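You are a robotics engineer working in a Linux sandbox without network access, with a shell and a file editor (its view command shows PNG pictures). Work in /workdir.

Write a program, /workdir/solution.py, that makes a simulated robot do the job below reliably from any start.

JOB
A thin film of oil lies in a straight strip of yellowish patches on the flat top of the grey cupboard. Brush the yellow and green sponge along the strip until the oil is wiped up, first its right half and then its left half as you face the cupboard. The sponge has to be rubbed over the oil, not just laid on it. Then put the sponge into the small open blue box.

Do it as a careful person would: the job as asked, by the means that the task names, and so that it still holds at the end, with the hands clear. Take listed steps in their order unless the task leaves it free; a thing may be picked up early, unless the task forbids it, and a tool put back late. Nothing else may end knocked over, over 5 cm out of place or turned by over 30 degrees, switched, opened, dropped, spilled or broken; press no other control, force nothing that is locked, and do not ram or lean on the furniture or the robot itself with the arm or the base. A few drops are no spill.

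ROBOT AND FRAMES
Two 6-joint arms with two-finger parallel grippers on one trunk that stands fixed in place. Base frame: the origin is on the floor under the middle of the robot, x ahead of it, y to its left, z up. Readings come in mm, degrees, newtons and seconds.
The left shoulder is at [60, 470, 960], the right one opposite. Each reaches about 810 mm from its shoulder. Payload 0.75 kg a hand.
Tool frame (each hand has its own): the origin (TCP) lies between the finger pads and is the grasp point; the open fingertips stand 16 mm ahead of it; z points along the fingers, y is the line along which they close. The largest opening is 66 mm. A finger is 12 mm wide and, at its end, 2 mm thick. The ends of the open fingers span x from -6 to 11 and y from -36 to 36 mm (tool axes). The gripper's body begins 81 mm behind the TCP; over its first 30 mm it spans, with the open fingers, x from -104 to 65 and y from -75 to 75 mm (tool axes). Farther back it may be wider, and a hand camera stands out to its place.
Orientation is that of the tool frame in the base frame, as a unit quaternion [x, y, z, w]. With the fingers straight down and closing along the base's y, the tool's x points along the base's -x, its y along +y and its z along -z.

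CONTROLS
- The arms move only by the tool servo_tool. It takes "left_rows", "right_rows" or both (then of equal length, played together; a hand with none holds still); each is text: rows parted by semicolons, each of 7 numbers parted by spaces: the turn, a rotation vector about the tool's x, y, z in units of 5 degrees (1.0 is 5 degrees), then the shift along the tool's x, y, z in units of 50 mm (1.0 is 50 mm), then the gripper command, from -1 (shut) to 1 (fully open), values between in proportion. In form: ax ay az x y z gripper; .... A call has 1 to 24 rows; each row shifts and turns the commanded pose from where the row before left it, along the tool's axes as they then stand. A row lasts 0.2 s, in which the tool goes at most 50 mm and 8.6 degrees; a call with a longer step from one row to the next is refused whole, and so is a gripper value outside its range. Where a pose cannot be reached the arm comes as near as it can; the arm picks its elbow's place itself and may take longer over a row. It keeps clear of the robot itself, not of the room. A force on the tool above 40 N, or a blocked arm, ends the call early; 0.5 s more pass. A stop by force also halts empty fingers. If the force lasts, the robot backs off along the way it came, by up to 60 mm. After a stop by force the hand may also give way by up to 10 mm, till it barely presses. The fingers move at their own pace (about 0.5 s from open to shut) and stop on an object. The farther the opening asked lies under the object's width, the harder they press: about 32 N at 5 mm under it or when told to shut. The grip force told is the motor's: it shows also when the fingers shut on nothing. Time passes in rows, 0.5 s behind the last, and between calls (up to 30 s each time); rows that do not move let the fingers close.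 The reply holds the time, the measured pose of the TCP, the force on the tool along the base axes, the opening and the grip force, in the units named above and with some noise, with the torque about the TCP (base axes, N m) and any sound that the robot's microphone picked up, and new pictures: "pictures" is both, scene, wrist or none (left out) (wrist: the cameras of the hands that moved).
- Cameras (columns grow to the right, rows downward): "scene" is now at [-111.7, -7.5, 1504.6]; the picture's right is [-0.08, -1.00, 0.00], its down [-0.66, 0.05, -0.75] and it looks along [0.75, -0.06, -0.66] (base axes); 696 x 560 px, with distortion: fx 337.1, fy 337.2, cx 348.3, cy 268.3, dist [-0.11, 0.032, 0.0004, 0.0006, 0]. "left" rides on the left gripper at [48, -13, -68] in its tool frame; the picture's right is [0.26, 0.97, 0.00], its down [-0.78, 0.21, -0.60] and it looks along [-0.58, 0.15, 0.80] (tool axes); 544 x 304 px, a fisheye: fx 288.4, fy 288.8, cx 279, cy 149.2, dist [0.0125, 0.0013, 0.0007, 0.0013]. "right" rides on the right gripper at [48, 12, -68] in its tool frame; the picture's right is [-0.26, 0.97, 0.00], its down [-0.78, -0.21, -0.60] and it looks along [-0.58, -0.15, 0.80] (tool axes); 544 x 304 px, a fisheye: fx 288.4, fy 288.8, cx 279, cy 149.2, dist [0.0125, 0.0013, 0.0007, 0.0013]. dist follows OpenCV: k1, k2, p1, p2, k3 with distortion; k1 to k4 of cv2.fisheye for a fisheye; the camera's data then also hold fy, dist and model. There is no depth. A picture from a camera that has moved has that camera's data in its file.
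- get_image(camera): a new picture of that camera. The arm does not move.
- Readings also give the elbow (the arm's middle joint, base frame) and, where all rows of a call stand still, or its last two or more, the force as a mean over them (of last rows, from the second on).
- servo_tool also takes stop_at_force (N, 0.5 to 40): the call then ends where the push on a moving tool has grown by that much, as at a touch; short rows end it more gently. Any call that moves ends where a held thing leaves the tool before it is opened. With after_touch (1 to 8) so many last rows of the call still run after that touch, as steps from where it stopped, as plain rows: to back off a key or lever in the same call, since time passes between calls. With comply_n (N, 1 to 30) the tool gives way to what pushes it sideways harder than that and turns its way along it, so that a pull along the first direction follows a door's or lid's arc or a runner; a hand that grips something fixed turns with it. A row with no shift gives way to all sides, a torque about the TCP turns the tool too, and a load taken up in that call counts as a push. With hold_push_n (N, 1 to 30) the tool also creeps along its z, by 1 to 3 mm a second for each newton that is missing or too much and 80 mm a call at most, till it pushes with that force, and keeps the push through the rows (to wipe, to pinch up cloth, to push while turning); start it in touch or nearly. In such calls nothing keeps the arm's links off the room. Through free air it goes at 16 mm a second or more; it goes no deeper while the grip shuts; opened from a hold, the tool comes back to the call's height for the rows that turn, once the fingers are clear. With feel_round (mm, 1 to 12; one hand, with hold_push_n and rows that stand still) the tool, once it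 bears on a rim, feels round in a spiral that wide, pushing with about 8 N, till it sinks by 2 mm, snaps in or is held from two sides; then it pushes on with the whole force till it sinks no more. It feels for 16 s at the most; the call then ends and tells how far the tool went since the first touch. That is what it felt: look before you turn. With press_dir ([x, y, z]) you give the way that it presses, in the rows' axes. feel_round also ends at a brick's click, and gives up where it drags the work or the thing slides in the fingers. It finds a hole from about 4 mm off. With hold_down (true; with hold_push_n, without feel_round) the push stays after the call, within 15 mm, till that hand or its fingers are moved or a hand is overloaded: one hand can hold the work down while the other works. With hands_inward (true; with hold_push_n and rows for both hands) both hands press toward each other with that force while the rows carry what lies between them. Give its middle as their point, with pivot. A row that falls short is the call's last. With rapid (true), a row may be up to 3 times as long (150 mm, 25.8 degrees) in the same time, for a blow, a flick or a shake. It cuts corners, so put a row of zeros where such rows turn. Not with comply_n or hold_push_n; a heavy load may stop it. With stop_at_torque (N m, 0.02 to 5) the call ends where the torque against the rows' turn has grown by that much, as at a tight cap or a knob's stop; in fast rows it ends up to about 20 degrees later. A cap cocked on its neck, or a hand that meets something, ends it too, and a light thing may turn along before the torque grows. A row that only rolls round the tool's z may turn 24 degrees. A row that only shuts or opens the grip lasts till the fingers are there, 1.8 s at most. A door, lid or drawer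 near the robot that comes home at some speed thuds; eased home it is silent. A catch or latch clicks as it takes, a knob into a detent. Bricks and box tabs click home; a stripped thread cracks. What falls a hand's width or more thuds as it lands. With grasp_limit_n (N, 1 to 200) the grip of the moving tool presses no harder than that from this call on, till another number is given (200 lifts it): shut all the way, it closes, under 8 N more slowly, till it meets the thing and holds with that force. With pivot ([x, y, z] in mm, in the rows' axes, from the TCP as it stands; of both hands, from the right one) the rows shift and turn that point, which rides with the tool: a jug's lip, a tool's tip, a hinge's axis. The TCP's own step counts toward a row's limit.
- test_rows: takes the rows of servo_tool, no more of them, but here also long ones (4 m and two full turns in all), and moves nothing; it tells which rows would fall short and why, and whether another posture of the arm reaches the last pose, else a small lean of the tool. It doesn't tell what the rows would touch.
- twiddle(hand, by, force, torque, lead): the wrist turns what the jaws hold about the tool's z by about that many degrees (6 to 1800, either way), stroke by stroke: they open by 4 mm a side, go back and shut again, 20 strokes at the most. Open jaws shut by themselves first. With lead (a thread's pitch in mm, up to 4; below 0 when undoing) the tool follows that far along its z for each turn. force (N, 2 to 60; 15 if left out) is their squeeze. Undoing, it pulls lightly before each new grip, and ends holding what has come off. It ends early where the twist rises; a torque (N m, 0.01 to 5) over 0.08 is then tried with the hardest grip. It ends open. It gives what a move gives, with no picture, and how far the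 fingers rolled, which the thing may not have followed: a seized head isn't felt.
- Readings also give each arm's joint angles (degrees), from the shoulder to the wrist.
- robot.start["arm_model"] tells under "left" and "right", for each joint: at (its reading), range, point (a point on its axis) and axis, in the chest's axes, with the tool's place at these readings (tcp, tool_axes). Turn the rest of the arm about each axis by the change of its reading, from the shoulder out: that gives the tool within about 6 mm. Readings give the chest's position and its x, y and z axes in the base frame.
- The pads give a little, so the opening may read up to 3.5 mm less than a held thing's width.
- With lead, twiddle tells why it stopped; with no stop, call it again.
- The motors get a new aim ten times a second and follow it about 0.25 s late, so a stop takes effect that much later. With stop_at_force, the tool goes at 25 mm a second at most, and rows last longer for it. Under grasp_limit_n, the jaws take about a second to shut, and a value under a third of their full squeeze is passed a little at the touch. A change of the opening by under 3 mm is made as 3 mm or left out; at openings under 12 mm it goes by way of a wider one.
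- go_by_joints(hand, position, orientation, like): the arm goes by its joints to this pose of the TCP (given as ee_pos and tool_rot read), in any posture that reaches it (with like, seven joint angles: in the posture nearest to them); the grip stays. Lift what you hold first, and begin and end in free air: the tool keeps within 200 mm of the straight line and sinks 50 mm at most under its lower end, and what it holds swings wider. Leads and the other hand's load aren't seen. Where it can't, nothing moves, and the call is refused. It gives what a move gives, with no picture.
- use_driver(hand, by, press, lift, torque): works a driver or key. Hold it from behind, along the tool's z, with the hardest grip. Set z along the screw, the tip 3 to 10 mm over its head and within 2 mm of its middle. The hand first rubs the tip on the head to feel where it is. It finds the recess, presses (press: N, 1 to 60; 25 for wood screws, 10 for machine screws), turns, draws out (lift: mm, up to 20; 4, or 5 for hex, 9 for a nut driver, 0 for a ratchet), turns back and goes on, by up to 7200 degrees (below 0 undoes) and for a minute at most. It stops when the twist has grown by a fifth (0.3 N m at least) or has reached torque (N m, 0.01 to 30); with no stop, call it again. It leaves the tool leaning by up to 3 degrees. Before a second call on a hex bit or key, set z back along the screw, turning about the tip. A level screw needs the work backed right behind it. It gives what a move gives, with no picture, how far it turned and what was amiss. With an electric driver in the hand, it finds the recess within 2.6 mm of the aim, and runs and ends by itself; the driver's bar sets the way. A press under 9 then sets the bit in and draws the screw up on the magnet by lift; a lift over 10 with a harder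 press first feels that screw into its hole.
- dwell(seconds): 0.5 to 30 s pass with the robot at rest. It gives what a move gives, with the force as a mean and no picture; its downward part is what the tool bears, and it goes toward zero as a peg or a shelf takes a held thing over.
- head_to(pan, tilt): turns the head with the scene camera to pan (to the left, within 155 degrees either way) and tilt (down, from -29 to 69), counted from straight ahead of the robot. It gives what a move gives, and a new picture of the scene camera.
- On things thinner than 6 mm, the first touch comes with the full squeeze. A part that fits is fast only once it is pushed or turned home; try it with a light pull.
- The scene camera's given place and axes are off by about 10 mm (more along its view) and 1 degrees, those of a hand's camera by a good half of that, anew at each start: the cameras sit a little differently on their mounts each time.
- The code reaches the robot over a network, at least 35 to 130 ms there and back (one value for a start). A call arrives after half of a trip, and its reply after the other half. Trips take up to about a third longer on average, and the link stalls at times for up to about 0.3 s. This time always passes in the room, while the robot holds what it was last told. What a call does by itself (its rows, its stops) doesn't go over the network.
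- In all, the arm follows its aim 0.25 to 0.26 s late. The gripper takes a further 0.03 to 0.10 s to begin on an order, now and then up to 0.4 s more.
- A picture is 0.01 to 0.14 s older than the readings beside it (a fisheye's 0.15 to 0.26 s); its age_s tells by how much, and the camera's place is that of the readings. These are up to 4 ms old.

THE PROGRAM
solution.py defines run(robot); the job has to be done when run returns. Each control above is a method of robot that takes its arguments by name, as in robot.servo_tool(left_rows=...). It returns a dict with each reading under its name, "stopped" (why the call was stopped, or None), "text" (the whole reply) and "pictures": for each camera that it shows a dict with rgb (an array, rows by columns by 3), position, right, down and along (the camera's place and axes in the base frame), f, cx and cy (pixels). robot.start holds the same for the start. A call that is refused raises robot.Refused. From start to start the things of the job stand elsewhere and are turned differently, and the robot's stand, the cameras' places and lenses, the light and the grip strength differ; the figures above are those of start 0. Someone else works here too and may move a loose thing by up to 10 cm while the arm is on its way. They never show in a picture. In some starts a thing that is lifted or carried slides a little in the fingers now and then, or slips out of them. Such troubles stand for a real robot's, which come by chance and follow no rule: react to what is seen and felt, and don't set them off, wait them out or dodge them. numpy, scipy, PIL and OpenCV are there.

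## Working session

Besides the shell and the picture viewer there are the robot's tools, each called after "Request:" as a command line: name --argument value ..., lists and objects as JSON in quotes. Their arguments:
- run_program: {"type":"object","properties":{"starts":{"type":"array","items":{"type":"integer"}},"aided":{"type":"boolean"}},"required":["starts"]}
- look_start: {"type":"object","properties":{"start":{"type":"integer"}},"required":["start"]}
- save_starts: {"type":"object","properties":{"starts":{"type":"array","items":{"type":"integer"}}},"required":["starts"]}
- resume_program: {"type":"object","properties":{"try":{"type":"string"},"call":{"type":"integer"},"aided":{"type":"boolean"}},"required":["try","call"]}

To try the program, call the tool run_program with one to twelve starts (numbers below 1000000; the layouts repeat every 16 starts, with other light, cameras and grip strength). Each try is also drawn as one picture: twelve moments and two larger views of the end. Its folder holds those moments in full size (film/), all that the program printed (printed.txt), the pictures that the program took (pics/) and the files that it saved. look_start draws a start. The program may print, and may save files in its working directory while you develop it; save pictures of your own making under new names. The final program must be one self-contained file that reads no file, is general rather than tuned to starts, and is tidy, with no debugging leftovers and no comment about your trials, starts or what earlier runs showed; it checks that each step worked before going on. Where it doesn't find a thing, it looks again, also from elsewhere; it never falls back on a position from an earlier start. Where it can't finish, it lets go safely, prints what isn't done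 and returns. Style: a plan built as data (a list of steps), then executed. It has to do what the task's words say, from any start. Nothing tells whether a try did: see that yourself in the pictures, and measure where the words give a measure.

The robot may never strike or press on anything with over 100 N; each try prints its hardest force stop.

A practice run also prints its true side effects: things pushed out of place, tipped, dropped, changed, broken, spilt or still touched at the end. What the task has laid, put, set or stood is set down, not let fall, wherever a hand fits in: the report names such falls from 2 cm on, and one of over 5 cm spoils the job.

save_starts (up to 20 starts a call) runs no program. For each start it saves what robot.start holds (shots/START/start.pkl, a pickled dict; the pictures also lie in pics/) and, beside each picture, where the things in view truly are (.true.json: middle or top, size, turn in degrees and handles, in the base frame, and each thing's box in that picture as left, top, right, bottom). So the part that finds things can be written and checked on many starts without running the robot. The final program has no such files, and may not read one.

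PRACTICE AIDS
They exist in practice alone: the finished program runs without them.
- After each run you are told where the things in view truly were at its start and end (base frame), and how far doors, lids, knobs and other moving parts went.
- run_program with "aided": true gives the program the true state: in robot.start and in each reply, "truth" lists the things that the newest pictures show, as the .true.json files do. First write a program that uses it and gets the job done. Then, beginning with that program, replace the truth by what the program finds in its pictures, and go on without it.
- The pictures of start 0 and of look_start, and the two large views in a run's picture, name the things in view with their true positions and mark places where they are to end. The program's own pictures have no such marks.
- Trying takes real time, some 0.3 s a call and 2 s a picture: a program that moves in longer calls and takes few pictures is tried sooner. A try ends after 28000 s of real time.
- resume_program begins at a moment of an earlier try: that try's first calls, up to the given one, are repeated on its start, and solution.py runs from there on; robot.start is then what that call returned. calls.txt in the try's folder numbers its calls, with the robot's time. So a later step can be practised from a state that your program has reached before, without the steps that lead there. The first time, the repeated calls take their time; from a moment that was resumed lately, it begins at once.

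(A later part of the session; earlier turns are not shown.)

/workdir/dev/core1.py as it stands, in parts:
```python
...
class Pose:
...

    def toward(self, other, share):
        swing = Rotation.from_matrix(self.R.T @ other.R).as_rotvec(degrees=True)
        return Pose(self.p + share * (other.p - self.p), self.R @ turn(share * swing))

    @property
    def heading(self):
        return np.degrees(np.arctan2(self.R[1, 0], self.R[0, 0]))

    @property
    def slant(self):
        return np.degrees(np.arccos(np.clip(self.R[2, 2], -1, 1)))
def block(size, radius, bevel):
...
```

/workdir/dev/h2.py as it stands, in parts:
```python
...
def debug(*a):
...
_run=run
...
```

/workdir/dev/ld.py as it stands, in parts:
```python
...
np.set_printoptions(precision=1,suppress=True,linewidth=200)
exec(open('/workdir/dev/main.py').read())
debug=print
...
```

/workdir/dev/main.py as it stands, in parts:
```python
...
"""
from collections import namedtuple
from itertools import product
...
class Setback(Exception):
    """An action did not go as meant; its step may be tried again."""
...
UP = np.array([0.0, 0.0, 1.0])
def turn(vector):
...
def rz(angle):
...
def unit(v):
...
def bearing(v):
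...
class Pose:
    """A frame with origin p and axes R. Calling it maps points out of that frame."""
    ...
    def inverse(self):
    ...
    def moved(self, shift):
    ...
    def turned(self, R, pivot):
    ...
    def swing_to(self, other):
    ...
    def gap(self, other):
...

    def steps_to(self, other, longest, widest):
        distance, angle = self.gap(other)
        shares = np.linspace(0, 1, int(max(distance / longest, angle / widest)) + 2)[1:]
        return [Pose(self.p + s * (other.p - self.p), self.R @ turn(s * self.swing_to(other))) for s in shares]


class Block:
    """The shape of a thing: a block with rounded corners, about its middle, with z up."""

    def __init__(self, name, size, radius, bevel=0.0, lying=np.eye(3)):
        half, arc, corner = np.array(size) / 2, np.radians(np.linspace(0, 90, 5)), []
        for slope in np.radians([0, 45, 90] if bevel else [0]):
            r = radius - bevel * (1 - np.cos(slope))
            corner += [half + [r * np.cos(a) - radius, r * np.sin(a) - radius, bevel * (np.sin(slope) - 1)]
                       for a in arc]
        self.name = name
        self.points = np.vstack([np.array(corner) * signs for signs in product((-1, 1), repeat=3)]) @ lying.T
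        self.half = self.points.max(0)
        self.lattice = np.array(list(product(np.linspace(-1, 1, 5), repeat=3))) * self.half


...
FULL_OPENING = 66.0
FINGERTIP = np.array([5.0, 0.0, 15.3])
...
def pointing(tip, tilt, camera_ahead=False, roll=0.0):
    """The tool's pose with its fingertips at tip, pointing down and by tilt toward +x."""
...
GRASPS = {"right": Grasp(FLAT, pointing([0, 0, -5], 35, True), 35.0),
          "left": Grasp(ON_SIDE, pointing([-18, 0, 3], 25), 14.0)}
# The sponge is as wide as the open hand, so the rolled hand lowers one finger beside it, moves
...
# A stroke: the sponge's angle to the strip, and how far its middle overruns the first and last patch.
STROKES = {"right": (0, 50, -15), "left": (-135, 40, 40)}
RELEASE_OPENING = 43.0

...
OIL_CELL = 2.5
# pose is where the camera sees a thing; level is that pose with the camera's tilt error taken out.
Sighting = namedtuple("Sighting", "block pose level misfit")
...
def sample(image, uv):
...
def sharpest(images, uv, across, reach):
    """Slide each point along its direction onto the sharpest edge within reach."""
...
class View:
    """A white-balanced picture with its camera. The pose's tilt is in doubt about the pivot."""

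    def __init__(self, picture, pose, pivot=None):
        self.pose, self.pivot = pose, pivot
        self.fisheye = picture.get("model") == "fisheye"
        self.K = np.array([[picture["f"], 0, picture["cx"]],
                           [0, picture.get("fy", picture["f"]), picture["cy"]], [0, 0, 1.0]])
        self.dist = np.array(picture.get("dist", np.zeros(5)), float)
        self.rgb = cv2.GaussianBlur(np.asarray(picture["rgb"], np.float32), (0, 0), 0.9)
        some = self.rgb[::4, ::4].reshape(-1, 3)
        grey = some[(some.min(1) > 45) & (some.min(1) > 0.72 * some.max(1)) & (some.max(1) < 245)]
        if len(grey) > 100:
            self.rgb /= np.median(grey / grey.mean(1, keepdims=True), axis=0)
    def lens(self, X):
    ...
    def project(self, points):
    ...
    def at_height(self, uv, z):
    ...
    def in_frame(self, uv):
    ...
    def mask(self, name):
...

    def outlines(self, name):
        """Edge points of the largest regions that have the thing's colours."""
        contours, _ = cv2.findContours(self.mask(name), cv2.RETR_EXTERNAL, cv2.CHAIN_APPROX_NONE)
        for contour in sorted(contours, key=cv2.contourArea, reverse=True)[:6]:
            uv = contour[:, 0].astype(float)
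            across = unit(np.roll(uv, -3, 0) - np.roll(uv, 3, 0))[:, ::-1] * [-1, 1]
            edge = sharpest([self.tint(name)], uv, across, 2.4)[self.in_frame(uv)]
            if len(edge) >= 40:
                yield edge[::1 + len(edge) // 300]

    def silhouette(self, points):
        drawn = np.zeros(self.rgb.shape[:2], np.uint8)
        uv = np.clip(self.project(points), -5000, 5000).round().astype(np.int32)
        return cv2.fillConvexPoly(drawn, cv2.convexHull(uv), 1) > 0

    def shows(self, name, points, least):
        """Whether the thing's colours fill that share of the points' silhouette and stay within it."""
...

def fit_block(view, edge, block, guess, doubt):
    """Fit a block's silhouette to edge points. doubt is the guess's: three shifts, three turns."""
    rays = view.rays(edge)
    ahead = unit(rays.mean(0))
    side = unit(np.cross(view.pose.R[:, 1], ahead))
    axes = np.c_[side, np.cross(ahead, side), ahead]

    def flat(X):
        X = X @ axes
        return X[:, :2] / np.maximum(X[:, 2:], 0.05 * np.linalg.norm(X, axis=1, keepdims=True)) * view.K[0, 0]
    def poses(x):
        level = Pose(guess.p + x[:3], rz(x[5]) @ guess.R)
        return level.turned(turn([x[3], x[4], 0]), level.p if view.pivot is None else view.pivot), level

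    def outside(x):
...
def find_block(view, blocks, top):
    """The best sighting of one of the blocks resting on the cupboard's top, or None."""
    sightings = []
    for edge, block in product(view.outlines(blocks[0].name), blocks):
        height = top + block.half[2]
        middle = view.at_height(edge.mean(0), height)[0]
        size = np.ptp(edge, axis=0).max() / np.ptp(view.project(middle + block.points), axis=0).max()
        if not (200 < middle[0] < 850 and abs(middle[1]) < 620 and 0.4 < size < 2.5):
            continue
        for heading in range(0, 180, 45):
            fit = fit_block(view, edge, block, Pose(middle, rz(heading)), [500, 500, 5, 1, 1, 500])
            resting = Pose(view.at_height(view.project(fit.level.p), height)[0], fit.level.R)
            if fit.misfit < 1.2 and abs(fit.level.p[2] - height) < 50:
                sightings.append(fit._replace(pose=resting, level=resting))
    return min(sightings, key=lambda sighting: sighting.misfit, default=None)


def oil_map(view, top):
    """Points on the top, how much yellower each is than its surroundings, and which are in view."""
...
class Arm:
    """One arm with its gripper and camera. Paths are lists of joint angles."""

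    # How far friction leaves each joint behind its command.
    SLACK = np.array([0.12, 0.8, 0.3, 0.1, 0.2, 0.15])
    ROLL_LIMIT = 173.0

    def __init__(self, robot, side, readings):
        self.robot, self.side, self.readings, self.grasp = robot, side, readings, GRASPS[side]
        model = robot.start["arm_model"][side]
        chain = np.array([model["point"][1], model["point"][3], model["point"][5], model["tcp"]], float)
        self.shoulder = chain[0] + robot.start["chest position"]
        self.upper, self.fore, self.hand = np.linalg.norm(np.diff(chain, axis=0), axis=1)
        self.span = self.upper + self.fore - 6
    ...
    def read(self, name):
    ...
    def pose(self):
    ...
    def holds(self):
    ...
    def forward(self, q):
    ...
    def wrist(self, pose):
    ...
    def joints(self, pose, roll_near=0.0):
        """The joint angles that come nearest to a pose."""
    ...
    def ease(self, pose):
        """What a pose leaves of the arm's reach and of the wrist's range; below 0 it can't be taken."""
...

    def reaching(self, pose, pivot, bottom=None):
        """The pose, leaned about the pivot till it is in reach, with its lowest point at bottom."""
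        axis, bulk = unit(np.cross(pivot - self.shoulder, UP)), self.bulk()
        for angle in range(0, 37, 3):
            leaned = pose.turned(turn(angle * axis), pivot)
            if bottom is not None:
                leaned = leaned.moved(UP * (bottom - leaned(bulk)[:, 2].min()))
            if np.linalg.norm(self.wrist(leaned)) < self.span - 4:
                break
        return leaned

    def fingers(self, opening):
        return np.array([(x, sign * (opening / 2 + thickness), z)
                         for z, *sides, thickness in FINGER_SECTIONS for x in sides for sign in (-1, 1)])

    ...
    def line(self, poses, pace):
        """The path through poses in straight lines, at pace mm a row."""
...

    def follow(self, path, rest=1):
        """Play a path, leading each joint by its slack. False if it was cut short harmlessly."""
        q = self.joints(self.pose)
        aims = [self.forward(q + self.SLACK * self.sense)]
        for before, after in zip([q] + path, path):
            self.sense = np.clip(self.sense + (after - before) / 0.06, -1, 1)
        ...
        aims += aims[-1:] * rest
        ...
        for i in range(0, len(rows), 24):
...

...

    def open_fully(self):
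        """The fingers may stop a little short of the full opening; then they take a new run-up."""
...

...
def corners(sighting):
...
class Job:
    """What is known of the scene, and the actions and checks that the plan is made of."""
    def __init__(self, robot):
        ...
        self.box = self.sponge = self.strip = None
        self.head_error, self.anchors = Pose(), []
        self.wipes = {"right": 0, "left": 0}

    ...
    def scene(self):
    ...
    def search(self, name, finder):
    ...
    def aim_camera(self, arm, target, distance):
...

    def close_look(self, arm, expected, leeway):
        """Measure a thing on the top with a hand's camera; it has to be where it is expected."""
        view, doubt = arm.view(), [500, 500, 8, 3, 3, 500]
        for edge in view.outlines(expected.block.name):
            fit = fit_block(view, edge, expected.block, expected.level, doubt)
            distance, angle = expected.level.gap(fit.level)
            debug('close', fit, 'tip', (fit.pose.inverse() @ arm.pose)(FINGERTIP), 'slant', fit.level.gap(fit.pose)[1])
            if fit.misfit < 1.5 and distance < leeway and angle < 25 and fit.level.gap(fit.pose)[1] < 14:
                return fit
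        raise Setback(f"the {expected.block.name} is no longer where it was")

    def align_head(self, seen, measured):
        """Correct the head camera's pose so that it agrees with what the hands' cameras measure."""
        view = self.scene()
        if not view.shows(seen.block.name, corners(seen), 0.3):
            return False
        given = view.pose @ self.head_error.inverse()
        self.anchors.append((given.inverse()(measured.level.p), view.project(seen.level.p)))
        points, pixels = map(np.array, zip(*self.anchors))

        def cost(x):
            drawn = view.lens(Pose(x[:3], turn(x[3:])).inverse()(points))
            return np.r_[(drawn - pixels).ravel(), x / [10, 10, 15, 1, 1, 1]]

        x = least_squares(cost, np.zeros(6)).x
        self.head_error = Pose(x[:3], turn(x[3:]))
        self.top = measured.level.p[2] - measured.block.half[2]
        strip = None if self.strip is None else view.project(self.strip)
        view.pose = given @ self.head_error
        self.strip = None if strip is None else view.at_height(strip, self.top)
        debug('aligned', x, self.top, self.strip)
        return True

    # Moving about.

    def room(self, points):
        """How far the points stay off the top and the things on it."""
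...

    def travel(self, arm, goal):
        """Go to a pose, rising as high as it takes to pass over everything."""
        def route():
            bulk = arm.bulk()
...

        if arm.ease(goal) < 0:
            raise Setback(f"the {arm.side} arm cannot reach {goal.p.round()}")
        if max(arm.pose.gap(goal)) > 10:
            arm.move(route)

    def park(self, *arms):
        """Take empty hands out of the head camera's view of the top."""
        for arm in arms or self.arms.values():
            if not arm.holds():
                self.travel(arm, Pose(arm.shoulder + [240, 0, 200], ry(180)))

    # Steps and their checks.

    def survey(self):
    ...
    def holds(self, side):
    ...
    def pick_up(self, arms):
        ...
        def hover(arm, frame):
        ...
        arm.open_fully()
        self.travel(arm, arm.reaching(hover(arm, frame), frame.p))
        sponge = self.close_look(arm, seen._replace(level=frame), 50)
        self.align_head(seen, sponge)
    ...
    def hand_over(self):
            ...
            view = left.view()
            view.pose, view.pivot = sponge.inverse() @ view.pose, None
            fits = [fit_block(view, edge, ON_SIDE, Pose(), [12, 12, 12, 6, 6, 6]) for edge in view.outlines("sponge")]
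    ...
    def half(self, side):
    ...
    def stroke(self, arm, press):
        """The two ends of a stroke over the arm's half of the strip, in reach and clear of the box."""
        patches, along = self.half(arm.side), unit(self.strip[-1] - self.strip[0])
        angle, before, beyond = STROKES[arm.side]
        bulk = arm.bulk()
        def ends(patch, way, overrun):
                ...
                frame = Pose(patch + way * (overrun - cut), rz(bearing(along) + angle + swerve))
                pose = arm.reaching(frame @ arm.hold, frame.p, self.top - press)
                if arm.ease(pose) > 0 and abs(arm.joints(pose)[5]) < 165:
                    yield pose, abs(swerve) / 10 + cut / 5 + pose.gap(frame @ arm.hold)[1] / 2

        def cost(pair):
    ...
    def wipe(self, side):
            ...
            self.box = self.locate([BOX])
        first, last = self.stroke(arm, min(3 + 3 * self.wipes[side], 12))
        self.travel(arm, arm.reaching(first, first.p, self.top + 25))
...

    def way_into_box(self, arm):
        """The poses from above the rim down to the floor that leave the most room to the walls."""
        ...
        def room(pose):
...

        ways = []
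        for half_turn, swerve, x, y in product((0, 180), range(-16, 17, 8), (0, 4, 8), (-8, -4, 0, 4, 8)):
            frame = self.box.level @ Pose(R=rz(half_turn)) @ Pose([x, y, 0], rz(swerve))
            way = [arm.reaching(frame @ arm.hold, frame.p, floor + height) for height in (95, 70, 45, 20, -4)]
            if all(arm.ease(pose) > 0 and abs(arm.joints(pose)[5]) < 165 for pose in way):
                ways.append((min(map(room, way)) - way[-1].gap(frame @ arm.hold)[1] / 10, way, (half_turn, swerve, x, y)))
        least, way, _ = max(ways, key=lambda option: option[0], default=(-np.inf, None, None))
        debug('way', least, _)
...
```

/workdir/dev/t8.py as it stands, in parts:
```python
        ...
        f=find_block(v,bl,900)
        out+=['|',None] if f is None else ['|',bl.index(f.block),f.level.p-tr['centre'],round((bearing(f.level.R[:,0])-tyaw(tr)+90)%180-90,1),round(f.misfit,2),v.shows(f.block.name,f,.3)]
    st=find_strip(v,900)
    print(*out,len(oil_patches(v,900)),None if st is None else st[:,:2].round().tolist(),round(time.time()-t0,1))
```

View /workdir/dev/a.png

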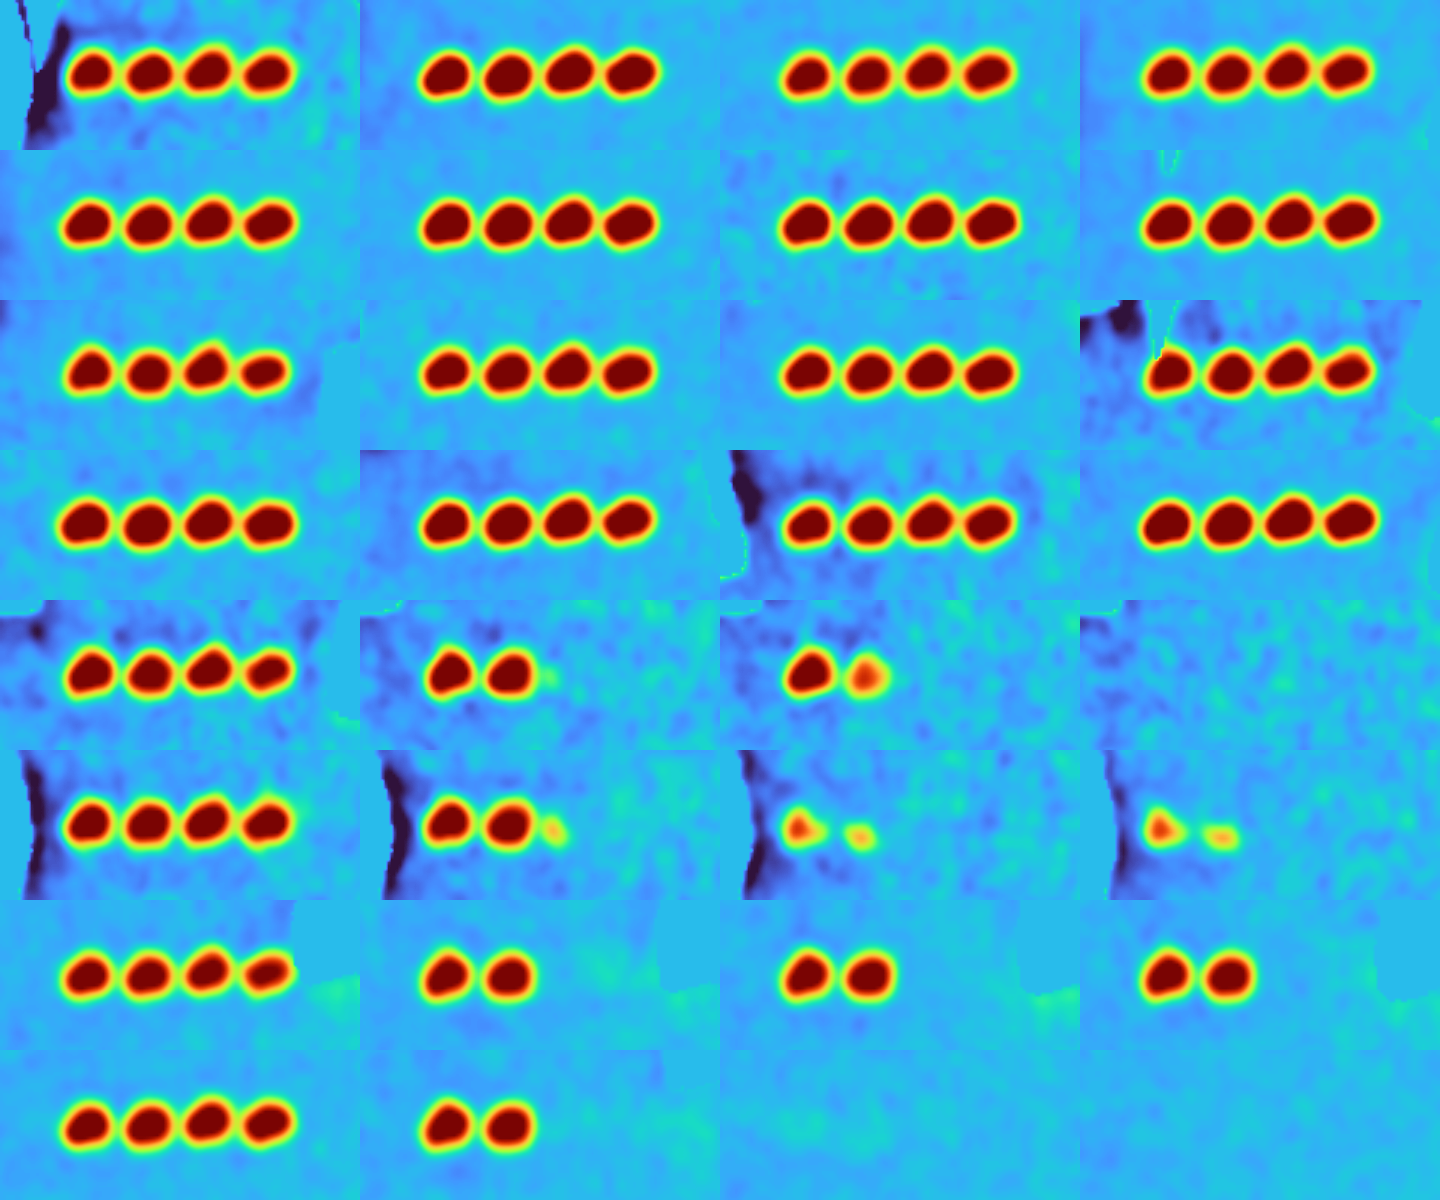

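```bash
cd /workdir && cat > dev/ed.py <<'EOF'
class Ed:
    def __init__(s,f='dev/main.py'): s.f=f; s.s=open(f).read()
    def rep(s,a,b):
        assert s.s.count(a)==1,(s.s.count(a),a); s.s=s.s.replace(a,b)
    def cut(s,a,b,new):
        assert s.s.count(a)==1,(s.s.count(a),a); i=s.s.index(a); j=s.s.index(b,i+1); s.s=s.s[:i]+new+s.s[j:]
    def save(s): open(s.f,'w').write(s.s)
EOF
python3 - <<'EOF'
exec(open('dev/ed.py').read()); e=Ed()
e.rep('from collections import namedtuple','import re\nfrom collections import namedtuple')
e.rep('''    """A white-balanced picture with its camera. The pose's tilt is in doubt about the pivot."""

    def __init__(self, picture, pose, pivot=None):
        self.pose, self.pivot = pose, pivot
''','''    """A white-balanced picture with the pose and the lens of its camera."""

    def __init__(self, picture, pose):
        self.pose = pose
''')
e.cut('    def outlines(self, name):','    def silhouette(','''    def outlines(self, name, darkest=0.0):
        """Edge points of the largest regions in the thing's colours, but for those against the dark."""
        contours, _ = cv2.findContours(self.mask(name), cv2.RETR_EXTERNAL, cv2.CHAIN_APPROX_NONE)
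        tint, light = self.tint(name), self.rgb.max(2)
        for contour in sorted(contours, key=cv2.contourArea, reverse=True)[:6]:
            uv = contour[:, 0].astype(float)
            outward = unit(np.roll(uv, -3, 0) - np.roll(uv, 3, 0))[:, ::-1] * [-1, 1]
            beside = sample(light, uv + 4 * outward)
            usable = self.in_frame(uv) & (beside >= darkest * np.percentile(beside, 75))
            edge = sharpest([tint], uv, outward, 2.4)[usable]
            if len(edge) >= 40:
                yield edge[::1 + len(edge) // 300]

''')
e.rep('''def fit_block(view, edge, block, guess, doubt):
    """Fit a block's silhouette to edge points. doubt is the guess's: three shifts, three turns."""''','''def fit_block(view, edge, block, guess, doubt, pivot=None):
    """Fit a block's silhouette to edge points. doubt: of three shifts, and three turns about pivot."""''')
e.rep('''        level = Pose(guess.p + x[:3], rz(x[5]) @ guess.R)
        return level.turned(turn([x[3], x[4], 0]), level.p if view.pivot is None else view.pivot), level
''','''        level = guess.moved(x[:3])
        return level.turned(turn(x[3:]), level.p if pivot is None else pivot), level
''')
e.rep("level is that pose with the camera's tilt error taken out","level is that pose with the camera's error of aim taken out")
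e.rep("product(view.outlines(blocks[0].name), blocks)","product(view.outlines(blocks[0].name, darkest=0.55), blocks)")
e.rep('''            resting = Pose(view.at_height(view.project(fit.level.p), height)[0], fit.level.R)
            if fit.misfit < 1.2 and abs(fit.level.p[2] - height) < 50:
                sightings.append(fit._replace(pose=resting, level=resting))
''','''            resting = Pose(view.at_height(view.project(fit.pose.p), height)[0], rz(bearing(fit.pose.R[:, 0])))
            filled = mask[view.silhouette(fit.pose(block.points))]
            if fit.misfit < 1.2 and abs(fit.pose.p[2] - height) < 50 and filled.sum() > 0.55 * len(filled):
                sightings.append(fit._replace(pose=resting, level=resting))
''')
e.rep("    sightings = []\n","    sightings, mask = [], view.mask(blocks[0].name)\n")
e.rep('''    # How far friction leaves each joint behind its command.
    SLACK = np.array([0.12, 0.8, 0.3, 0.1, 0.2, 0.15])
''','')
e.cut('    def reaching(self','    def fingers(','''    def reaching(self, pose, pivot, bottom=None, bend=45):
        """The pose, leaned about the pivot till the elbow keeps that bend; its lowest point at bottom."""
        axis, bulk = unit(np.cross(pivot - self.shoulder, UP)), self.bulk()
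        for angle in range(0, 37, 3):
            leaned = pose.turned(turn(angle * axis), pivot)
            if bottom is not None:
                leaned = leaned.moved(UP * (bottom - leaned(bulk)[:, 2].min()))
            if np.linalg.norm(self.wrist(leaned)) < (self.upper + self.fore) * np.cos(np.radians(bend / 2)):
                break
        return leaned

''')
e.cut('    def follow(self','    def open_fully(','''    def aim(self, q, sense):
        """The command that gets the joints to q against friction and sag, coming in that sense."""
        reach = np.linalg.norm(self.wrist(self.forward(q))[:2])
        slack = np.array([0.12, reach / 420, 0.45, 0.15, 0.25, 0.18])
        return self.forward(q + slack * sense - [0, reach / 300, 0, 0, 0, 0])

    def play(self, path):
        """Send the start of a path in one call. Gives how many of its points were run, and any stop."""
        q = self.joints(self.pose)
        aims, sense, rows = [self.aim(q, self.sense)], self.sense, []
        for count, (before, after) in enumerate(zip([q] + path, path[:24]), 1):
            sense = np.clip(sense + (after - before) / 0.06, -1, 1)
            for aim in aims[-1].steps_to(self.aim(after, sense), 48, 8.4):
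                row = np.r_[aims[-1].swing_to(aim) / 5, aims[-1].inverse()(aim.p) / 50,
                            2 * self.opening / FULL_OPENING - 1]
                rows.append((" ".join(f"{value:.5f}" for value in row), count, sense))
                aims.append(aim)
        rows = rows[:24]
        reply = self.robot.servo_tool(**{f"{self.side}_rows": "; ".join(row[0] for row in rows)})
        self.readings.update(reply)
        _, count, self.sense = rows[-1]
        if reply["stopped"]:
            told = re.search(r"row (\\d+)", reply["stopped"])
            count, self.sense = rows[:int(told[1])][-1][1] - 1 if told else 0, np.zeros(6)
        return count, reply["stopped"]

    def follow(self, path):
        """Run a path to its end. It goes on after a stop that is not from meeting anything: a soft
        load may be reported lost while it is held, and a stretched arm's friction reads as force."""
        path, stops = path + path[-1:], []
        while path:
            count, stopped = self.play(path)
            path = path[count:]
            if self.hold and not self.holds():
                raise Setback("the sponge slipped out of the fingers")
            if stopped:
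                stuck = sum(np.linalg.norm(self.pose.p - earlier) < 2 for earlier in stops)
                friction = "force" in stopped and self.joints(self.pose)[2] < 55 and not stuck
                if not (friction or "left the tool" in stopped) or len(stops) > 20:
                    raise Setback(stopped)
                stops.append(self.pose.p)

    def slide(self, *goals, pace=12):
        self.follow(self.line([self.pose, *goals], pace))

    def set_opening(self, opening):
        self.opening, self.hold = opening, None
        self.follow([self.joints(self.pose)] * 4)

''')
e.cut('    def close_look(self','    # Moving about.','''    def close_look(self, arm, expected, leeway):
        """Measure a thing on the top with a hand's camera; it has to be where it is expected."""
        view = arm.view()
        for edge in view.outlines(expected.block.name):
            fit = fit_block(view, edge, expected.block, expected.level, [500, 500, 8, 3, 3, 30], arm.pose.p)
            slant = np.linalg.norm(fit.level.swing_to(fit.pose)[:2])
            debug('close', fit, 'tip', (fit.pose.inverse() @ arm.pose)(FINGERTIP), 'slant', fit.level.swing_to(fit.pose))
            if fit.misfit < 1.5 and max(expected.pose.gap(fit.pose)) < leeway and slant < 14:
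                return fit
        raise Setback(f"the {expected.block.name} is no longer where it was")

    def align_head(self, seen, measured):
        """Correct the top's height and the head camera's pose by what a hand's camera has measured."""
        view = self.scene()
        if not view.shows(seen.block.name, corners(seen), 0.2):
            return False
        given = view.pose @ self.head_error.inverse()
        self.anchors[seen.block.name] = given, measured, view.project(seen.level.p)
        self.top = np.mean([thing.level.p[2] - thing.block.half[2] for _, thing, _ in self.anchors.values()])

        def cost(x):
            error = Pose(x[:3], turn(x[3:]))
            misses = [view.lens((camera @ error).inverse()([*thing.level.p[:2], self.top + thing.block.half[2]])) - uv
                      for camera, thing, uv in self.anchors.values()]
            return np.r_[np.ravel(misses), x / [10, 10, 15, 1, 1, 1]]

        x = least_squares(cost, np.zeros(6)).x
        self.head_error = Pose(x[:3], turn(x[3:]))
        if self.strip is not None:
            pixels = view.project(self.strip)
            view.pose = given @ self.head_error
            self.strip = view.at_height(pixels, self.top)
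        debug('aligned', x, self.top, self.strip)
        return True

''')
e.rep("self.head_error, self.anchors = Pose(), []","self.head_error, self.anchors = Pose(), {}")
e.cut('        def route():','    def park(','''        if arm.ease(goal) < 0:
            raise Setback(f"the {arm.side} arm cannot reach {goal.p.round()}")
        if max(arm.pose.gap(goal)) < 10:
            return
        bulk = arm.bulk()
        for height in self.top + np.arange(0, 241, 20):
            up, over = (end.moved(UP * max(height - end.p[2], 0)) for end in (arm.pose, goal))
            arc = arm.arc(up, over)
            if all(self.room(arm.forward(q)(bulk)) > 20 for q in [arm.joints(up)] + arc):
                break
        arm.follow(arm.line([arm.pose, up], 15) + arc + arm.line([over, goal], 15))

''')
e.rep("view.pose, view.pivot = sponge.inverse() @ view.pose, None","view.pose = sponge.inverse() @ view.pose")
e.rep("seen._replace(level=frame), 50","seen._replace(pose=frame, level=frame), 50")
e.rep("arm.reaching(hover(arm, frame), frame.p)","arm.reaching(hover(arm, frame), frame.p, bend=35)")
e.rep('''                pose = arm.reaching(frame @ arm.hold, frame.p, self.top - press)
                if arm.ease(pose) > 0 and abs(arm.joints(pose)[5]) < 165:
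                    yield pose, abs(swerve) / 10 + cut / 5 + pose.gap(frame @ arm.hold)[1] / 2
''','''                pose = arm.reaching(frame @ arm.hold, frame.p, self.top - press, bend=30)
                if arm.ease(pose) > 0 and abs(arm.joints(pose)[5]) < 165:
                    yield pose, abs(swerve) / 10 + (cut / 10)**2 + pose.gap(frame @ arm.hold)[1] / 2
''')
e.rep("angle, before, beyond = STROKES[arm.side]","angle, before, beyond, _ = STROKES[arm.side]")
e.rep('STROKES = {"right": (0, 50, -15), "left": (-135, 40, 40)}\nRELEASE_OPENING = 43.0','''STROKES = {"right": (0, 50, 8, 4), "left": (-135, 45, 45, 9)}
# The passes of one wipe: the share of the stroke's length, and the offset across the strip.
PASSES = [(0.8, 0), (0.85, 6), (0.95, -6), (1.0, 0)]
RELEASE_OPENING = 40.0''')
e.cut("        first, last = self.stroke(arm, min(","    def way_into_box(",'''        first, last = self.stroke(arm, STROKES[side][3] + min(3 * self.wipes[side], 9))
        across = np.cross(unit(last.p - first.p), UP)
        turning_points = [first.toward(last, part).moved(across * offset)
                          for share, offset in PASSES for part in (share, 0)]
        self.travel(arm, arm.reaching(first, first.p, self.top + 25, bend=30))
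        arm.slide(first, *turning_points, first.moved(UP * 40), pace=10)
        self.wipes[side] += 1

    def hold_aside(self, arm):
        """Hold the sponge so high over the strip that the head camera sees under it."""
        spot = self.half(arm.side)[0] - [25, 20, 0]
        frame = Pose(spot, rz(bearing(self.strip[-1] - self.strip[0]) + STROKES[arm.side][0]))
        self.travel(arm, arm.reaching(frame @ arm.hold, spot, self.top + 95))

    def wiped(self, side):
        """Whether that half has been rubbed and shows no oil; if it is partly hidden, rubbed twice."""
        if not self.wipes[side]:
            return False
        self.park()
        for arm in self.arms.values():
            if arm.holds():
                self.hold_aside(arm)
        points, yellow, bare = oil_map(self.scene(), self.top)
        spots = (np.linalg.norm(points[:, :, None] - self.half(side), axis=3) < 21).any(2)
        debug('oil', side, '%.3f' % yellow[spots].max(), bare[spots].mean())
        return yellow[spots].max() < 0.022 and (bare[spots].all() or self.wipes[side] > 1)

''')
e.cut("    def steps_to(self","class Block:",'''    def toward(self, other, share):
        return Pose(self.p + share * (other.p - self.p), self.R @ turn(share * self.swing_to(other)))

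    def steps_to(self, other, longest, widest):
        distance, angle = self.gap(other)
        count = int(max(distance / longest, angle / widest)) + 1
        return [self.toward(other, (i + 1) / count) for i in range(count)]


''')
e.cut("        ways = []","        least, way, _ =",'''        ways = []
        for half_turn, bend, swerve, x, y in product((0, 180), (42, 32, 22), range(-16, 17, 8), (0, 4, 8), range(-8, 9, 4)):
            frame = self.box.level @ Pose(R=rz(half_turn)) @ Pose([x, y, 0], rz(swerve))
            way = [arm.reaching(frame @ arm.hold, frame.p, floor + height, bend) for height in (95, 70, 45, 20, -6)]
            if all(arm.ease(pose) > 0 and abs(arm.joints(pose)[5]) < 165 for pose in (way[0], way[-1])):
                ways.append((min(map(room, way)) - way[-1].gap(frame @ arm.hold)[1] / 10 + (bend - 42) / 7, way, (half_turn, bend, swerve, x, y)))
''')
e.rep('pointing([-18, 0, 3], 25)','pointing([-18, 0, 6], 25)')
e.save()
EOF
cat >> dev/h2.py <<'EOF'
_J=None
_init=Job.__init__
def _i(s,r):
    global _J; _J=s; _init(s,r)
Job.__init__=_i
def closeup():
    if _J.strip is not None and not _J.holds('right') and not _J.holds('left'):
        A=_J.arms['right']; _J.aim_camera(A,_J.strip.mean(0),230); A.view(); debug('closeup'); _J.park()
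def exp(r):
    _run(r); closeup()
EOF
cat dev/main.py dev/h2.py > solution.py; python3 -c "import ast;ast.parse(open('solution.py').read())"
sed -i 's/v.shows(f.block.name,f,.3)/""/; s/len(oil_patches(v,900)),//' dev/t8.py; python3 dev/t8.py | cut -c1-90
```

```text
0 | 0 [ -4.1 -13.1  -0.5] -0.1 0.34  | 0 [ -1.5 -24.6   0. ] -0.8 0.34  [[507.0, -39.0], [
1 | 0 [15.6 -0.8 -0.5] 1.1 0.29  | 0 [10.5 11.2  0. ] 1.7 0.34  [[422.0, -67.0], [423.0, -
2 | 0 [-6.4 10.8 -0.5] 1.0 0.27  | 0 [-14.3   8.2   0. ] 0.9 0.36  [[450.0, -9.0], [451.0,
3 | 0 [-1.5  0.9 -0.5] 0.6 0.32  | 0 [-8.6 -8.3  0. ] 0.5 0.34  [[456.0, -20.0], [457.0, 2
4 | 0 [-14.9   3.4  -0.5] 0.8 0.29  | 0 [-14.9   2.8   0. ] 0.8 0.29  [[444.0, -17.0], [44
5 | 0 [ 21.5 -11.7  -0.5] -0.6 0.24  | 0 [24.3 -8.6  0. ] 0.2 0.28  [[484.0, -30.0], [486.
6 | 0 [20.8 -8.  -0.5] -0.2 0.28  | 0 [18.1  6.4  0. ] 0.6 0.42  [[478.0, -22.0], [479.0, 
7 | 0 [ 9.4  8.  -0.5] 0.9 0.17  | None [[464.0, -13.0], [465.0, 36.0], [462.0, 86.0], [46
8 | 0 [ 0.3 -1.3 -0.5] -0.2 0.32  | None [[458.0, -76.0], [460.0, -28.0], [457.0, 19.0], [
9 | 0 [  6.3 -16.6  -0.5] -1.0 0.25  | 0 [ 11.3 -15.9   0. ] -0.9 0.24  [[518.0, -87.0], [
10 | 0 [-33.   -1.1  -0.5] -0.1 0.3  | None [[429.0, -71.0], [432.0, -21.0], [430.0, 29.0]
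11 | 0 [-4.4 -2.7 -0.5] -0.2 0.33  | None [[504.0, -24.0], [506.0, 24.0], [502.0, 73.0], [
12 | 0 [15.4 11.  -0.5] 0.2 0.22  | 0 [20.4 21.2  0. ] 0.6 0.23  [[426.0, 42.0], [428.0, 9
13 | 0 [ 6.4 16.9 -0.5] 1.2 0.28  | None [[465.0, 46.0], [465.0, 96.0], [462.0, 145.0], [4
14 | 0 [-4.6  9.3 -0.5] -0.1 0.23  | 0 [-6.8  6.   0. ] 1.0 0.3  [[454.0, -12.0], [456.0, 
15 | 0 [11.8  1.5 -0.5] 2.0 0.28  | 0 [ 4.5 10.5  0. ] 1.7 0.24  [[469.0, -66.0], [470.0, 
```

Request:
run_program --starts '[0,1,3,4,5,6,7,8,9,10,11,13]' --aided true

```text
start 0: the program crashed; ended at 1 s after 2 calls; force stops 0; side effects: sponge was laid on the spill, not wiped over it; picture: runs/011_start0/film.png
truly, at the start (base frame, mm): sponge middle [417.0, -277.0, 916.0]; sample box middle [483.0, 262.0, 940.0], turned -15.0 degrees
truly, at the end (base frame, mm): sponge middle [417.0, -277.0, 916.0]; sample box middle [483.0, 262.0, 940.0], turned -15.0 degrees
Traceback (most recent call last):
  File "solution.py", line 958, in run
    try: globals().get('exp',_run)(_R)
         ~~~~~~~~~~~~~~~~~~~~~~~~~^^^^
  File "solution.py", line 970, in exp
    _run(r); closeup()
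    ~~~~^^^
  File "solution.py", line 919, in run
    if not perform(job, step):
           ~~~~~~~^^^^^^^^^^^
  File "solution.py", line 909, in perform
    step.action(job, *step.arguments)
    ~~~~~~~~~~~^^^^^^^^^^^^^^^^^^^^^^
  File "solution.py", line 667, in survey
    arm.view()
    ~~~~~~~~^^
  File "solution.py", line 535, in view
    return View(picture, self.pose @ self.mount, self.pose.p)
TypeError: View.__init__() takes 3 positional arguments but 4 were given

start 1: the program crashed; ended at 1 s after 2 calls; force stops 0; side effects: sponge was laid on the spill, not wiped over it; picture: runs/011_start1/film.png
truly, at the start (base frame, mm): sponge middle [470.0, -263.0, 916.0]; sample box middle [471.0, 248.0, 940.0], turned -143.0 degrees
truly, at the end (base frame, mm): sponge middle [470.0, -263.0, 916.0]; sample box middle [471.0, 248.0, 940.0], turned -143.0 degrees
Traceback (most recent call last):
  File "solution.py", line 958, in run
    try: globals().get('exp',_run)(_R)
         ~~~~~~~~~~~~~~~~~~~~~~~~~^^^^
  File "solution.py", line 970, in exp
    _run(r); closeup()
    ~~~~^^^
  File "solution.py", line 919, in run
    if not perform(job, step):
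           ~~~~~~~^^^^^^^^^^^
  File "solution.py", line 909, in perform
    step.action(job, *step.arguments)
    ~~~~~~~~~~~^^^^^^^^^^^^^^^^^^^^^^
  File "solution.py", line 667, in survey
    arm.view()
    ~~~~~~~~^^
  File "solution.py", line 535, in view
    return View(picture, self.pose @ self.mount, self.pose.p)
TypeError: View.__init__() takes 3 positional arguments but 4 were given

start 3: the program crashed; ended at 1 s after 2 calls; force stops 0; side effects: sponge was laid on the spill, not wiped over it; picture: runs/011_start3/film.png
truly, at the start (base frame, mm): sponge middle [411.0, -145.0, 916.0]; sample box middle [442.0, 306.0, 940.0], turned -118.0 degrees
truly, at the end (base frame, mm): sponge middle [411.0, -145.0, 916.0]; sample box middle [442.0, 306.0, 940.0], turned -118.0 degrees
Traceback (most recent call last):
  File "solution.py", line 958, in run
    try: globals().get('exp',_run)(_R)
         ~~~~~~~~~~~~~~~~~~~~~~~~~^^^^
  File "solution.py", line 970, in exp
    _run(r); closeup()
    ~~~~^^^
  File "solution.py", line 919, in run
    if not perform(job, step):
           ~~~~~~~^^^^^^^^^^^
  File "solution.py", line 909, in perform
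    step.action(job, *step.arguments)
    ~~~~~~~~~~~^^^^^^^^^^^^^^^^^^^^^^
  File "solution.py", line 667, in survey
    arm.view()
    ~~~~~~~~^^
  File "solution.py", line 535, in view
    return View(picture, self.pose @ self.mount, self.pose.p)
TypeError: View.__init__() takes 3 positional arguments but 4 were given

start 4: the program crashed; ended at 1 s after 2 calls; force stops 0; side effects: sponge was laid on the spill, not wiped over it; picture: runs/011_start4/film.png
truly, at the start (base frame, mm): sponge middle [408.0, -291.0, 916.0]; sample box middle [428.0, 302.0, 940.0], turned 79.0 degrees
truly, at the end (base frame, mm): sponge middle [408.0, -291.0, 916.0]; sample box middle [428.0, 302.0, 940.0], turned 79.0 degrees
Traceback (most recent call last):
  File "solution.py", line 958, in run
    try: globals().get('exp',_run)(_R)
         ~~~~~~~~~~~~~~~~~~~~~~~~~^^^^
  File "solution.py", line 970, in exp
    _run(r); closeup()
    ~~~~^^^
  File "solution.py", line 919, in run
    if not perform(job, step):
           ~~~~~~~^^^^^^^^^^^
  File "solution.py", line 909, in perform
    step.action(job, *step.arguments)
    ~~~~~~~~~~~^^^^^^^^^^^^^^^^^^^^^^
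  File "solution.py", line 667, in survey
    arm.view()
    ~~~~~~~~^^
  File "solution.py", line 535, in view
    return View(picture, self.pose @ self.mount, self.pose.p)
TypeError: View.__init__() takes 3 positional arguments but 4 were given

start 5: the program crashed; ended at 1 s after 2 calls; force stops 0; side effects: sponge was laid on the spill, not wiped over it; picture: runs/011_start5/film.png
truly, at the start (base frame, mm): sponge middle [370.0, -142.0, 916.0]; sample box middle [470.0, 331.0, 940.0], turned -88.0 degrees
truly, at the end (base frame, mm): sponge middle [370.0, -142.0, 916.0]; sample box middle [470.0, 331.0, 940.0], turned -88.0 degrees
Traceback (most recent call last):
  File "solution.py", line 958, in run
    try: globals().get('exp',_run)(_R)
         ~~~~~~~~~~~~~~~~~~~~~~~~~^^^^
  File "solution.py", line 970, in exp
    _run(r); closeup()
    ~~~~^^^
  File "solution.py", line 919, in run
    if not perform(job, step):
           ~~~~~~~^^^^^^^^^^^
  File "solution.py", line 909, in perform
    step.action(job, *step.arguments)
    ~~~~~~~~~~~^^^^^^^^^^^^^^^^^^^^^^
  File "solution.py", line 667, in survey
    arm.view()
    ~~~~~~~~^^
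  File "solution.py", line 535, in view
    return View(picture, self.pose @ self.mount, self.pose.p)
TypeError: View.__init__() takes 3 positional arguments but 4 were given

start 6: the program crashed; ended at 1 s after 2 calls; force stops 0; side effects: sponge was laid on the spill, not wiped over it; picture: runs/011_start6/film.png
truly, at the start (base frame, mm): sponge middle [509.0, -274.0, 916.0]; sample box middle [496.0, 347.0, 940.0], turned -99.0 degrees
truly, at the end (base frame, mm): sponge middle [509.0, -274.0, 916.0]; sample box middle [496.0, 347.0, 940.0], turned -99.0 degrees
Traceback (most recent call last):
  File "solution.py", line 958, in run
    try: globals().get('exp',_run)(_R)
         ~~~~~~~~~~~~~~~~~~~~~~~~~^^^^
  File "solution.py", line 970, in exp
    _run(r); closeup()
    ~~~~^^^
  File "solution.py", line 919, in run
    if not perform(job, step):
           ~~~~~~~^^^^^^^^^^^
  File "solution.py", line 909, in perform
    step.action(job, *step.arguments)
    ~~~~~~~~~~~^^^^^^^^^^^^^^^^^^^^^^
  File "solution.py", line 667, in survey
    arm.view()
    ~~~~~~~~^^
  File "solution.py", line 535, in view
    return View(picture, self.pose @ self.mount, self.pose.p)
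TypeError: View.__init__() takes 3 positional arguments but 4 were given

start 7: the program crashed; ended at 1 s after 2 calls; force stops 0; side effects: sponge was laid on the spill, not wiped over it; picture: runs/011_start7/film.png
truly, at the start (base frame, mm): sponge middle [495.0, -297.0, 916.0]; sample box middle [580.0, 324.0, 940.0], turned 136.0 degrees
truly, at the end (base frame, mm): sponge middle [495.0, -297.0, 916.0]; sample box middle [580.0, 324.0, 940.0], turned 136.0 degrees
Traceback (most recent call last):
  File "solution.py", line 958, in run
    try: globals().get('exp',_run)(_R)
         ~~~~~~~~~~~~~~~~~~~~~~~~~^^^^
  File "solution.py", line 970, in exp
    _run(r); closeup()
    ~~~~^^^
  File "solution.py", line 919, in run
    if not perform(job, step):
           ~~~~~~~^^^^^^^^^^^
  File "solution.py", line 909, in perform
    step.action(job, *step.arguments)
    ~~~~~~~~~~~^^^^^^^^^^^^^^^^^^^^^^
  File "solution.py", line 667, in survey
    arm.view()
    ~~~~~~~~^^
  File "solution.py", line 535, in view
    return View(picture, self.pose @ self.mount, self.pose.p)
TypeError: View.__init__() takes 3 positional arguments but 4 were given

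start 8: the program crashed; ended at 1 s after 2 calls; force stops 0; side effects: sponge was laid on the spill, not wiped over it; picture: runs/011_start8/film.png
truly, at the start (base frame, mm): sponge middle [396.0, -167.0, 916.0]; sample box middle [583.0, 242.0, 940.0], turned 118.0 degrees
truly, at the end (base frame, mm): sponge middle [396.0, -167.0, 916.0]; sample box middle [583.0, 242.0, 940.0], turned 118.0 degrees
Traceback (most recent call last):
  File "solution.py", line 958, in run
    try: globals().get('exp',_run)(_R)
         ~~~~~~~~~~~~~~~~~~~~~~~~~^^^^
  File "solution.py", line 970, in exp
    _run(r); closeup()
    ~~~~^^^
  File "solution.py", line 919, in run
    if not perform(job, step):
           ~~~~~~~^^^^^^^^^^^
  File "solution.py", line 909, in perform
    step.action(job, *step.arguments)
    ~~~~~~~~~~~^^^^^^^^^^^^^^^^^^^^^^
  File "solution.py", line 667, in survey
    arm.view()
    ~~~~~~~~^^
  File "solution.py", line 535, in view
    return View(picture, self.pose @ self.mount, self.pose.p)
TypeError: View.__init__() takes 3 positional arguments but 4 were given

start 9: the program crashed; ended at 1 s after 2 calls; force stops 0; side effects: sponge was laid on the spill, not wiped over it; picture: runs/011_start9/film.png
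truly, at the start (base frame, mm): sponge middle [422.0, -240.0, 916.0]; sample box middle [408.0, 276.0, 940.0], turned -97.0 degrees
truly, at the end (base frame, mm): sponge middle [422.0, -240.0, 916.0]; sample box middle [408.0, 276.0, 940.0], turned -97.0 degrees
Traceback (most recent call last):
  File "solution.py", line 958, in run
    try: globals().get('exp',_run)(_R)
         ~~~~~~~~~~~~~~~~~~~~~~~~~^^^^
  File "solution.py", line 970, in exp
    _run(r); closeup()
    ~~~~^^^
  File "solution.py", line 919, in run
    if not perform(job, step):
           ~~~~~~~^^^^^^^^^^^
  File "solution.py", line 909, in perform
    step.action(job, *step.arguments)
    ~~~~~~~~~~~^^^^^^^^^^^^^^^^^^^^^^
  File "solution.py", line 667, in survey
    arm.view()
    ~~~~~~~~^^
  File "solution.py", line 535, in view
    return View(picture, self.pose @ self.mount, self.pose.p)
TypeError: View.__init__() takes 3 positional arguments but 4 were given

start 10: the program crashed; ended at 1 s after 2 calls; force stops 0; side effects: sponge was laid on the spill, not wiped over it; picture: runs/011_start10/film.png
truly, at the start (base frame, mm): sponge middle [535.0, -201.0, 916.0]; sample box middle [619.0, 274.0, 940.0], turned -137.0 degrees
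truly, at the end (base frame, mm): sponge middle [535.0, -201.0, 916.0]; sample box middle [619.0, 274.0, 940.0], turned -137.0 degrees
Traceback (most recent call last):
  File "solution.py", line 958, in run
    try: globals().get('exp',_run)(_R)
         ~~~~~~~~~~~~~~~~~~~~~~~~~^^^^
  File "solution.py", line 970, in exp
    _run(r); closeup()
    ~~~~^^^
  File "solution.py", line 919, in run
    if not perform(job, step):
           ~~~~~~~^^^^^^^^^^^
  File "solution.py", line 909, in perform
    step.action(job, *step.arguments)
    ~~~~~~~~~~~^^^^^^^^^^^^^^^^^^^^^^
  File "solution.py", line 667, in survey
    arm.view()
    ~~~~~~~~^^
  File "solution.py", line 535, in view
    return View(picture, self.pose @ self.mount, self.pose.p)
TypeError: View.__init__() takes 3 positional arguments but 4 were given

start 11: the program crashed; ended at 1 s after 2 calls; force stops 0; side effects: sponge was laid on the spill, not wiped over it; picture: runs/011_start11/film.png
truly, at the start (base frame, mm): sponge middle [523.0, -118.0, 916.0]; sample box middle [641.0, 233.0, 940.0], turned 91.0 degrees
truly, at the end (base frame, mm): sponge middle [523.0, -118.0, 916.0]; sample box middle [641.0, 233.0, 940.0], turned 91.0 degrees
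Traceback (most recent call last):
  File "solution.py", line 958, in run
    try: globals().get('exp',_run)(_R)
         ~~~~~~~~~~~~~~~~~~~~~~~~~^^^^
  File "solution.py", line 970, in exp
    _run(r); closeup()
    ~~~~^^^
  File "solution.py", line 919, in run
    if not perform(job, step):
           ~~~~~~~^^^^^^^^^^^
  File "solution.py", line 909, in perform
    step.action(job, *step.arguments)
    ~~~~~~~~~~~^^^^^^^^^^^^^^^^^^^^^^
  File "solution.py", line 667, in survey
    arm.view()
    ~~~~~~~~^^
  File "solution.py", line 535, in view
    return View(picture, self.pose @ self.mount, self.pose.p)
TypeError: View.__init__() takes 3 positional arguments but 4 were given

start 13: the program crashed; ended at 2 s after 2 calls; force stops 0; side effects: sponge was laid on the spill, not wiped over it; picture: runs/011_start13/film.png
truly, at the start (base frame, mm): sponge middle [506.0, -90.0, 916.0]; sample box middle [598.0, 317.0, 940.0], turned -24.0 degrees
truly, at the end (base frame, mm): sponge middle [506.0, -90.0, 916.0]; sample box middle [598.0, 317.0, 940.0], turned -24.0 degrees
Traceback (most recent call last):
  File "solution.py", line 958, in run
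    try: globals().get('exp',_run)(_R)
         ~~~~~~~~~~~~~~~~~~~~~~~~~^^^^
  File "solution.py", line 970, in exp
    _run(r); closeup()
    ~~~~^^^
  File "solution.py", line 919, in run
    if not perform(job, step):
           ~~~~~~~^^^^^^^^^^^
  File "solution.py", line 909, in perform
    step.action(job, *step.arguments)
    ~~~~~~~~~~~^^^^^^^^^^^^^^^^^^^^^^
  File "solution.py", line 667, in survey
    arm.view()
    ~~~~~~~~^^
  File "solution.py", line 535, in view
    return View(picture, self.pose @ self.mount, self.pose.p)
TypeError: View.__init__() takes 3 positional arguments but 4 were given
```

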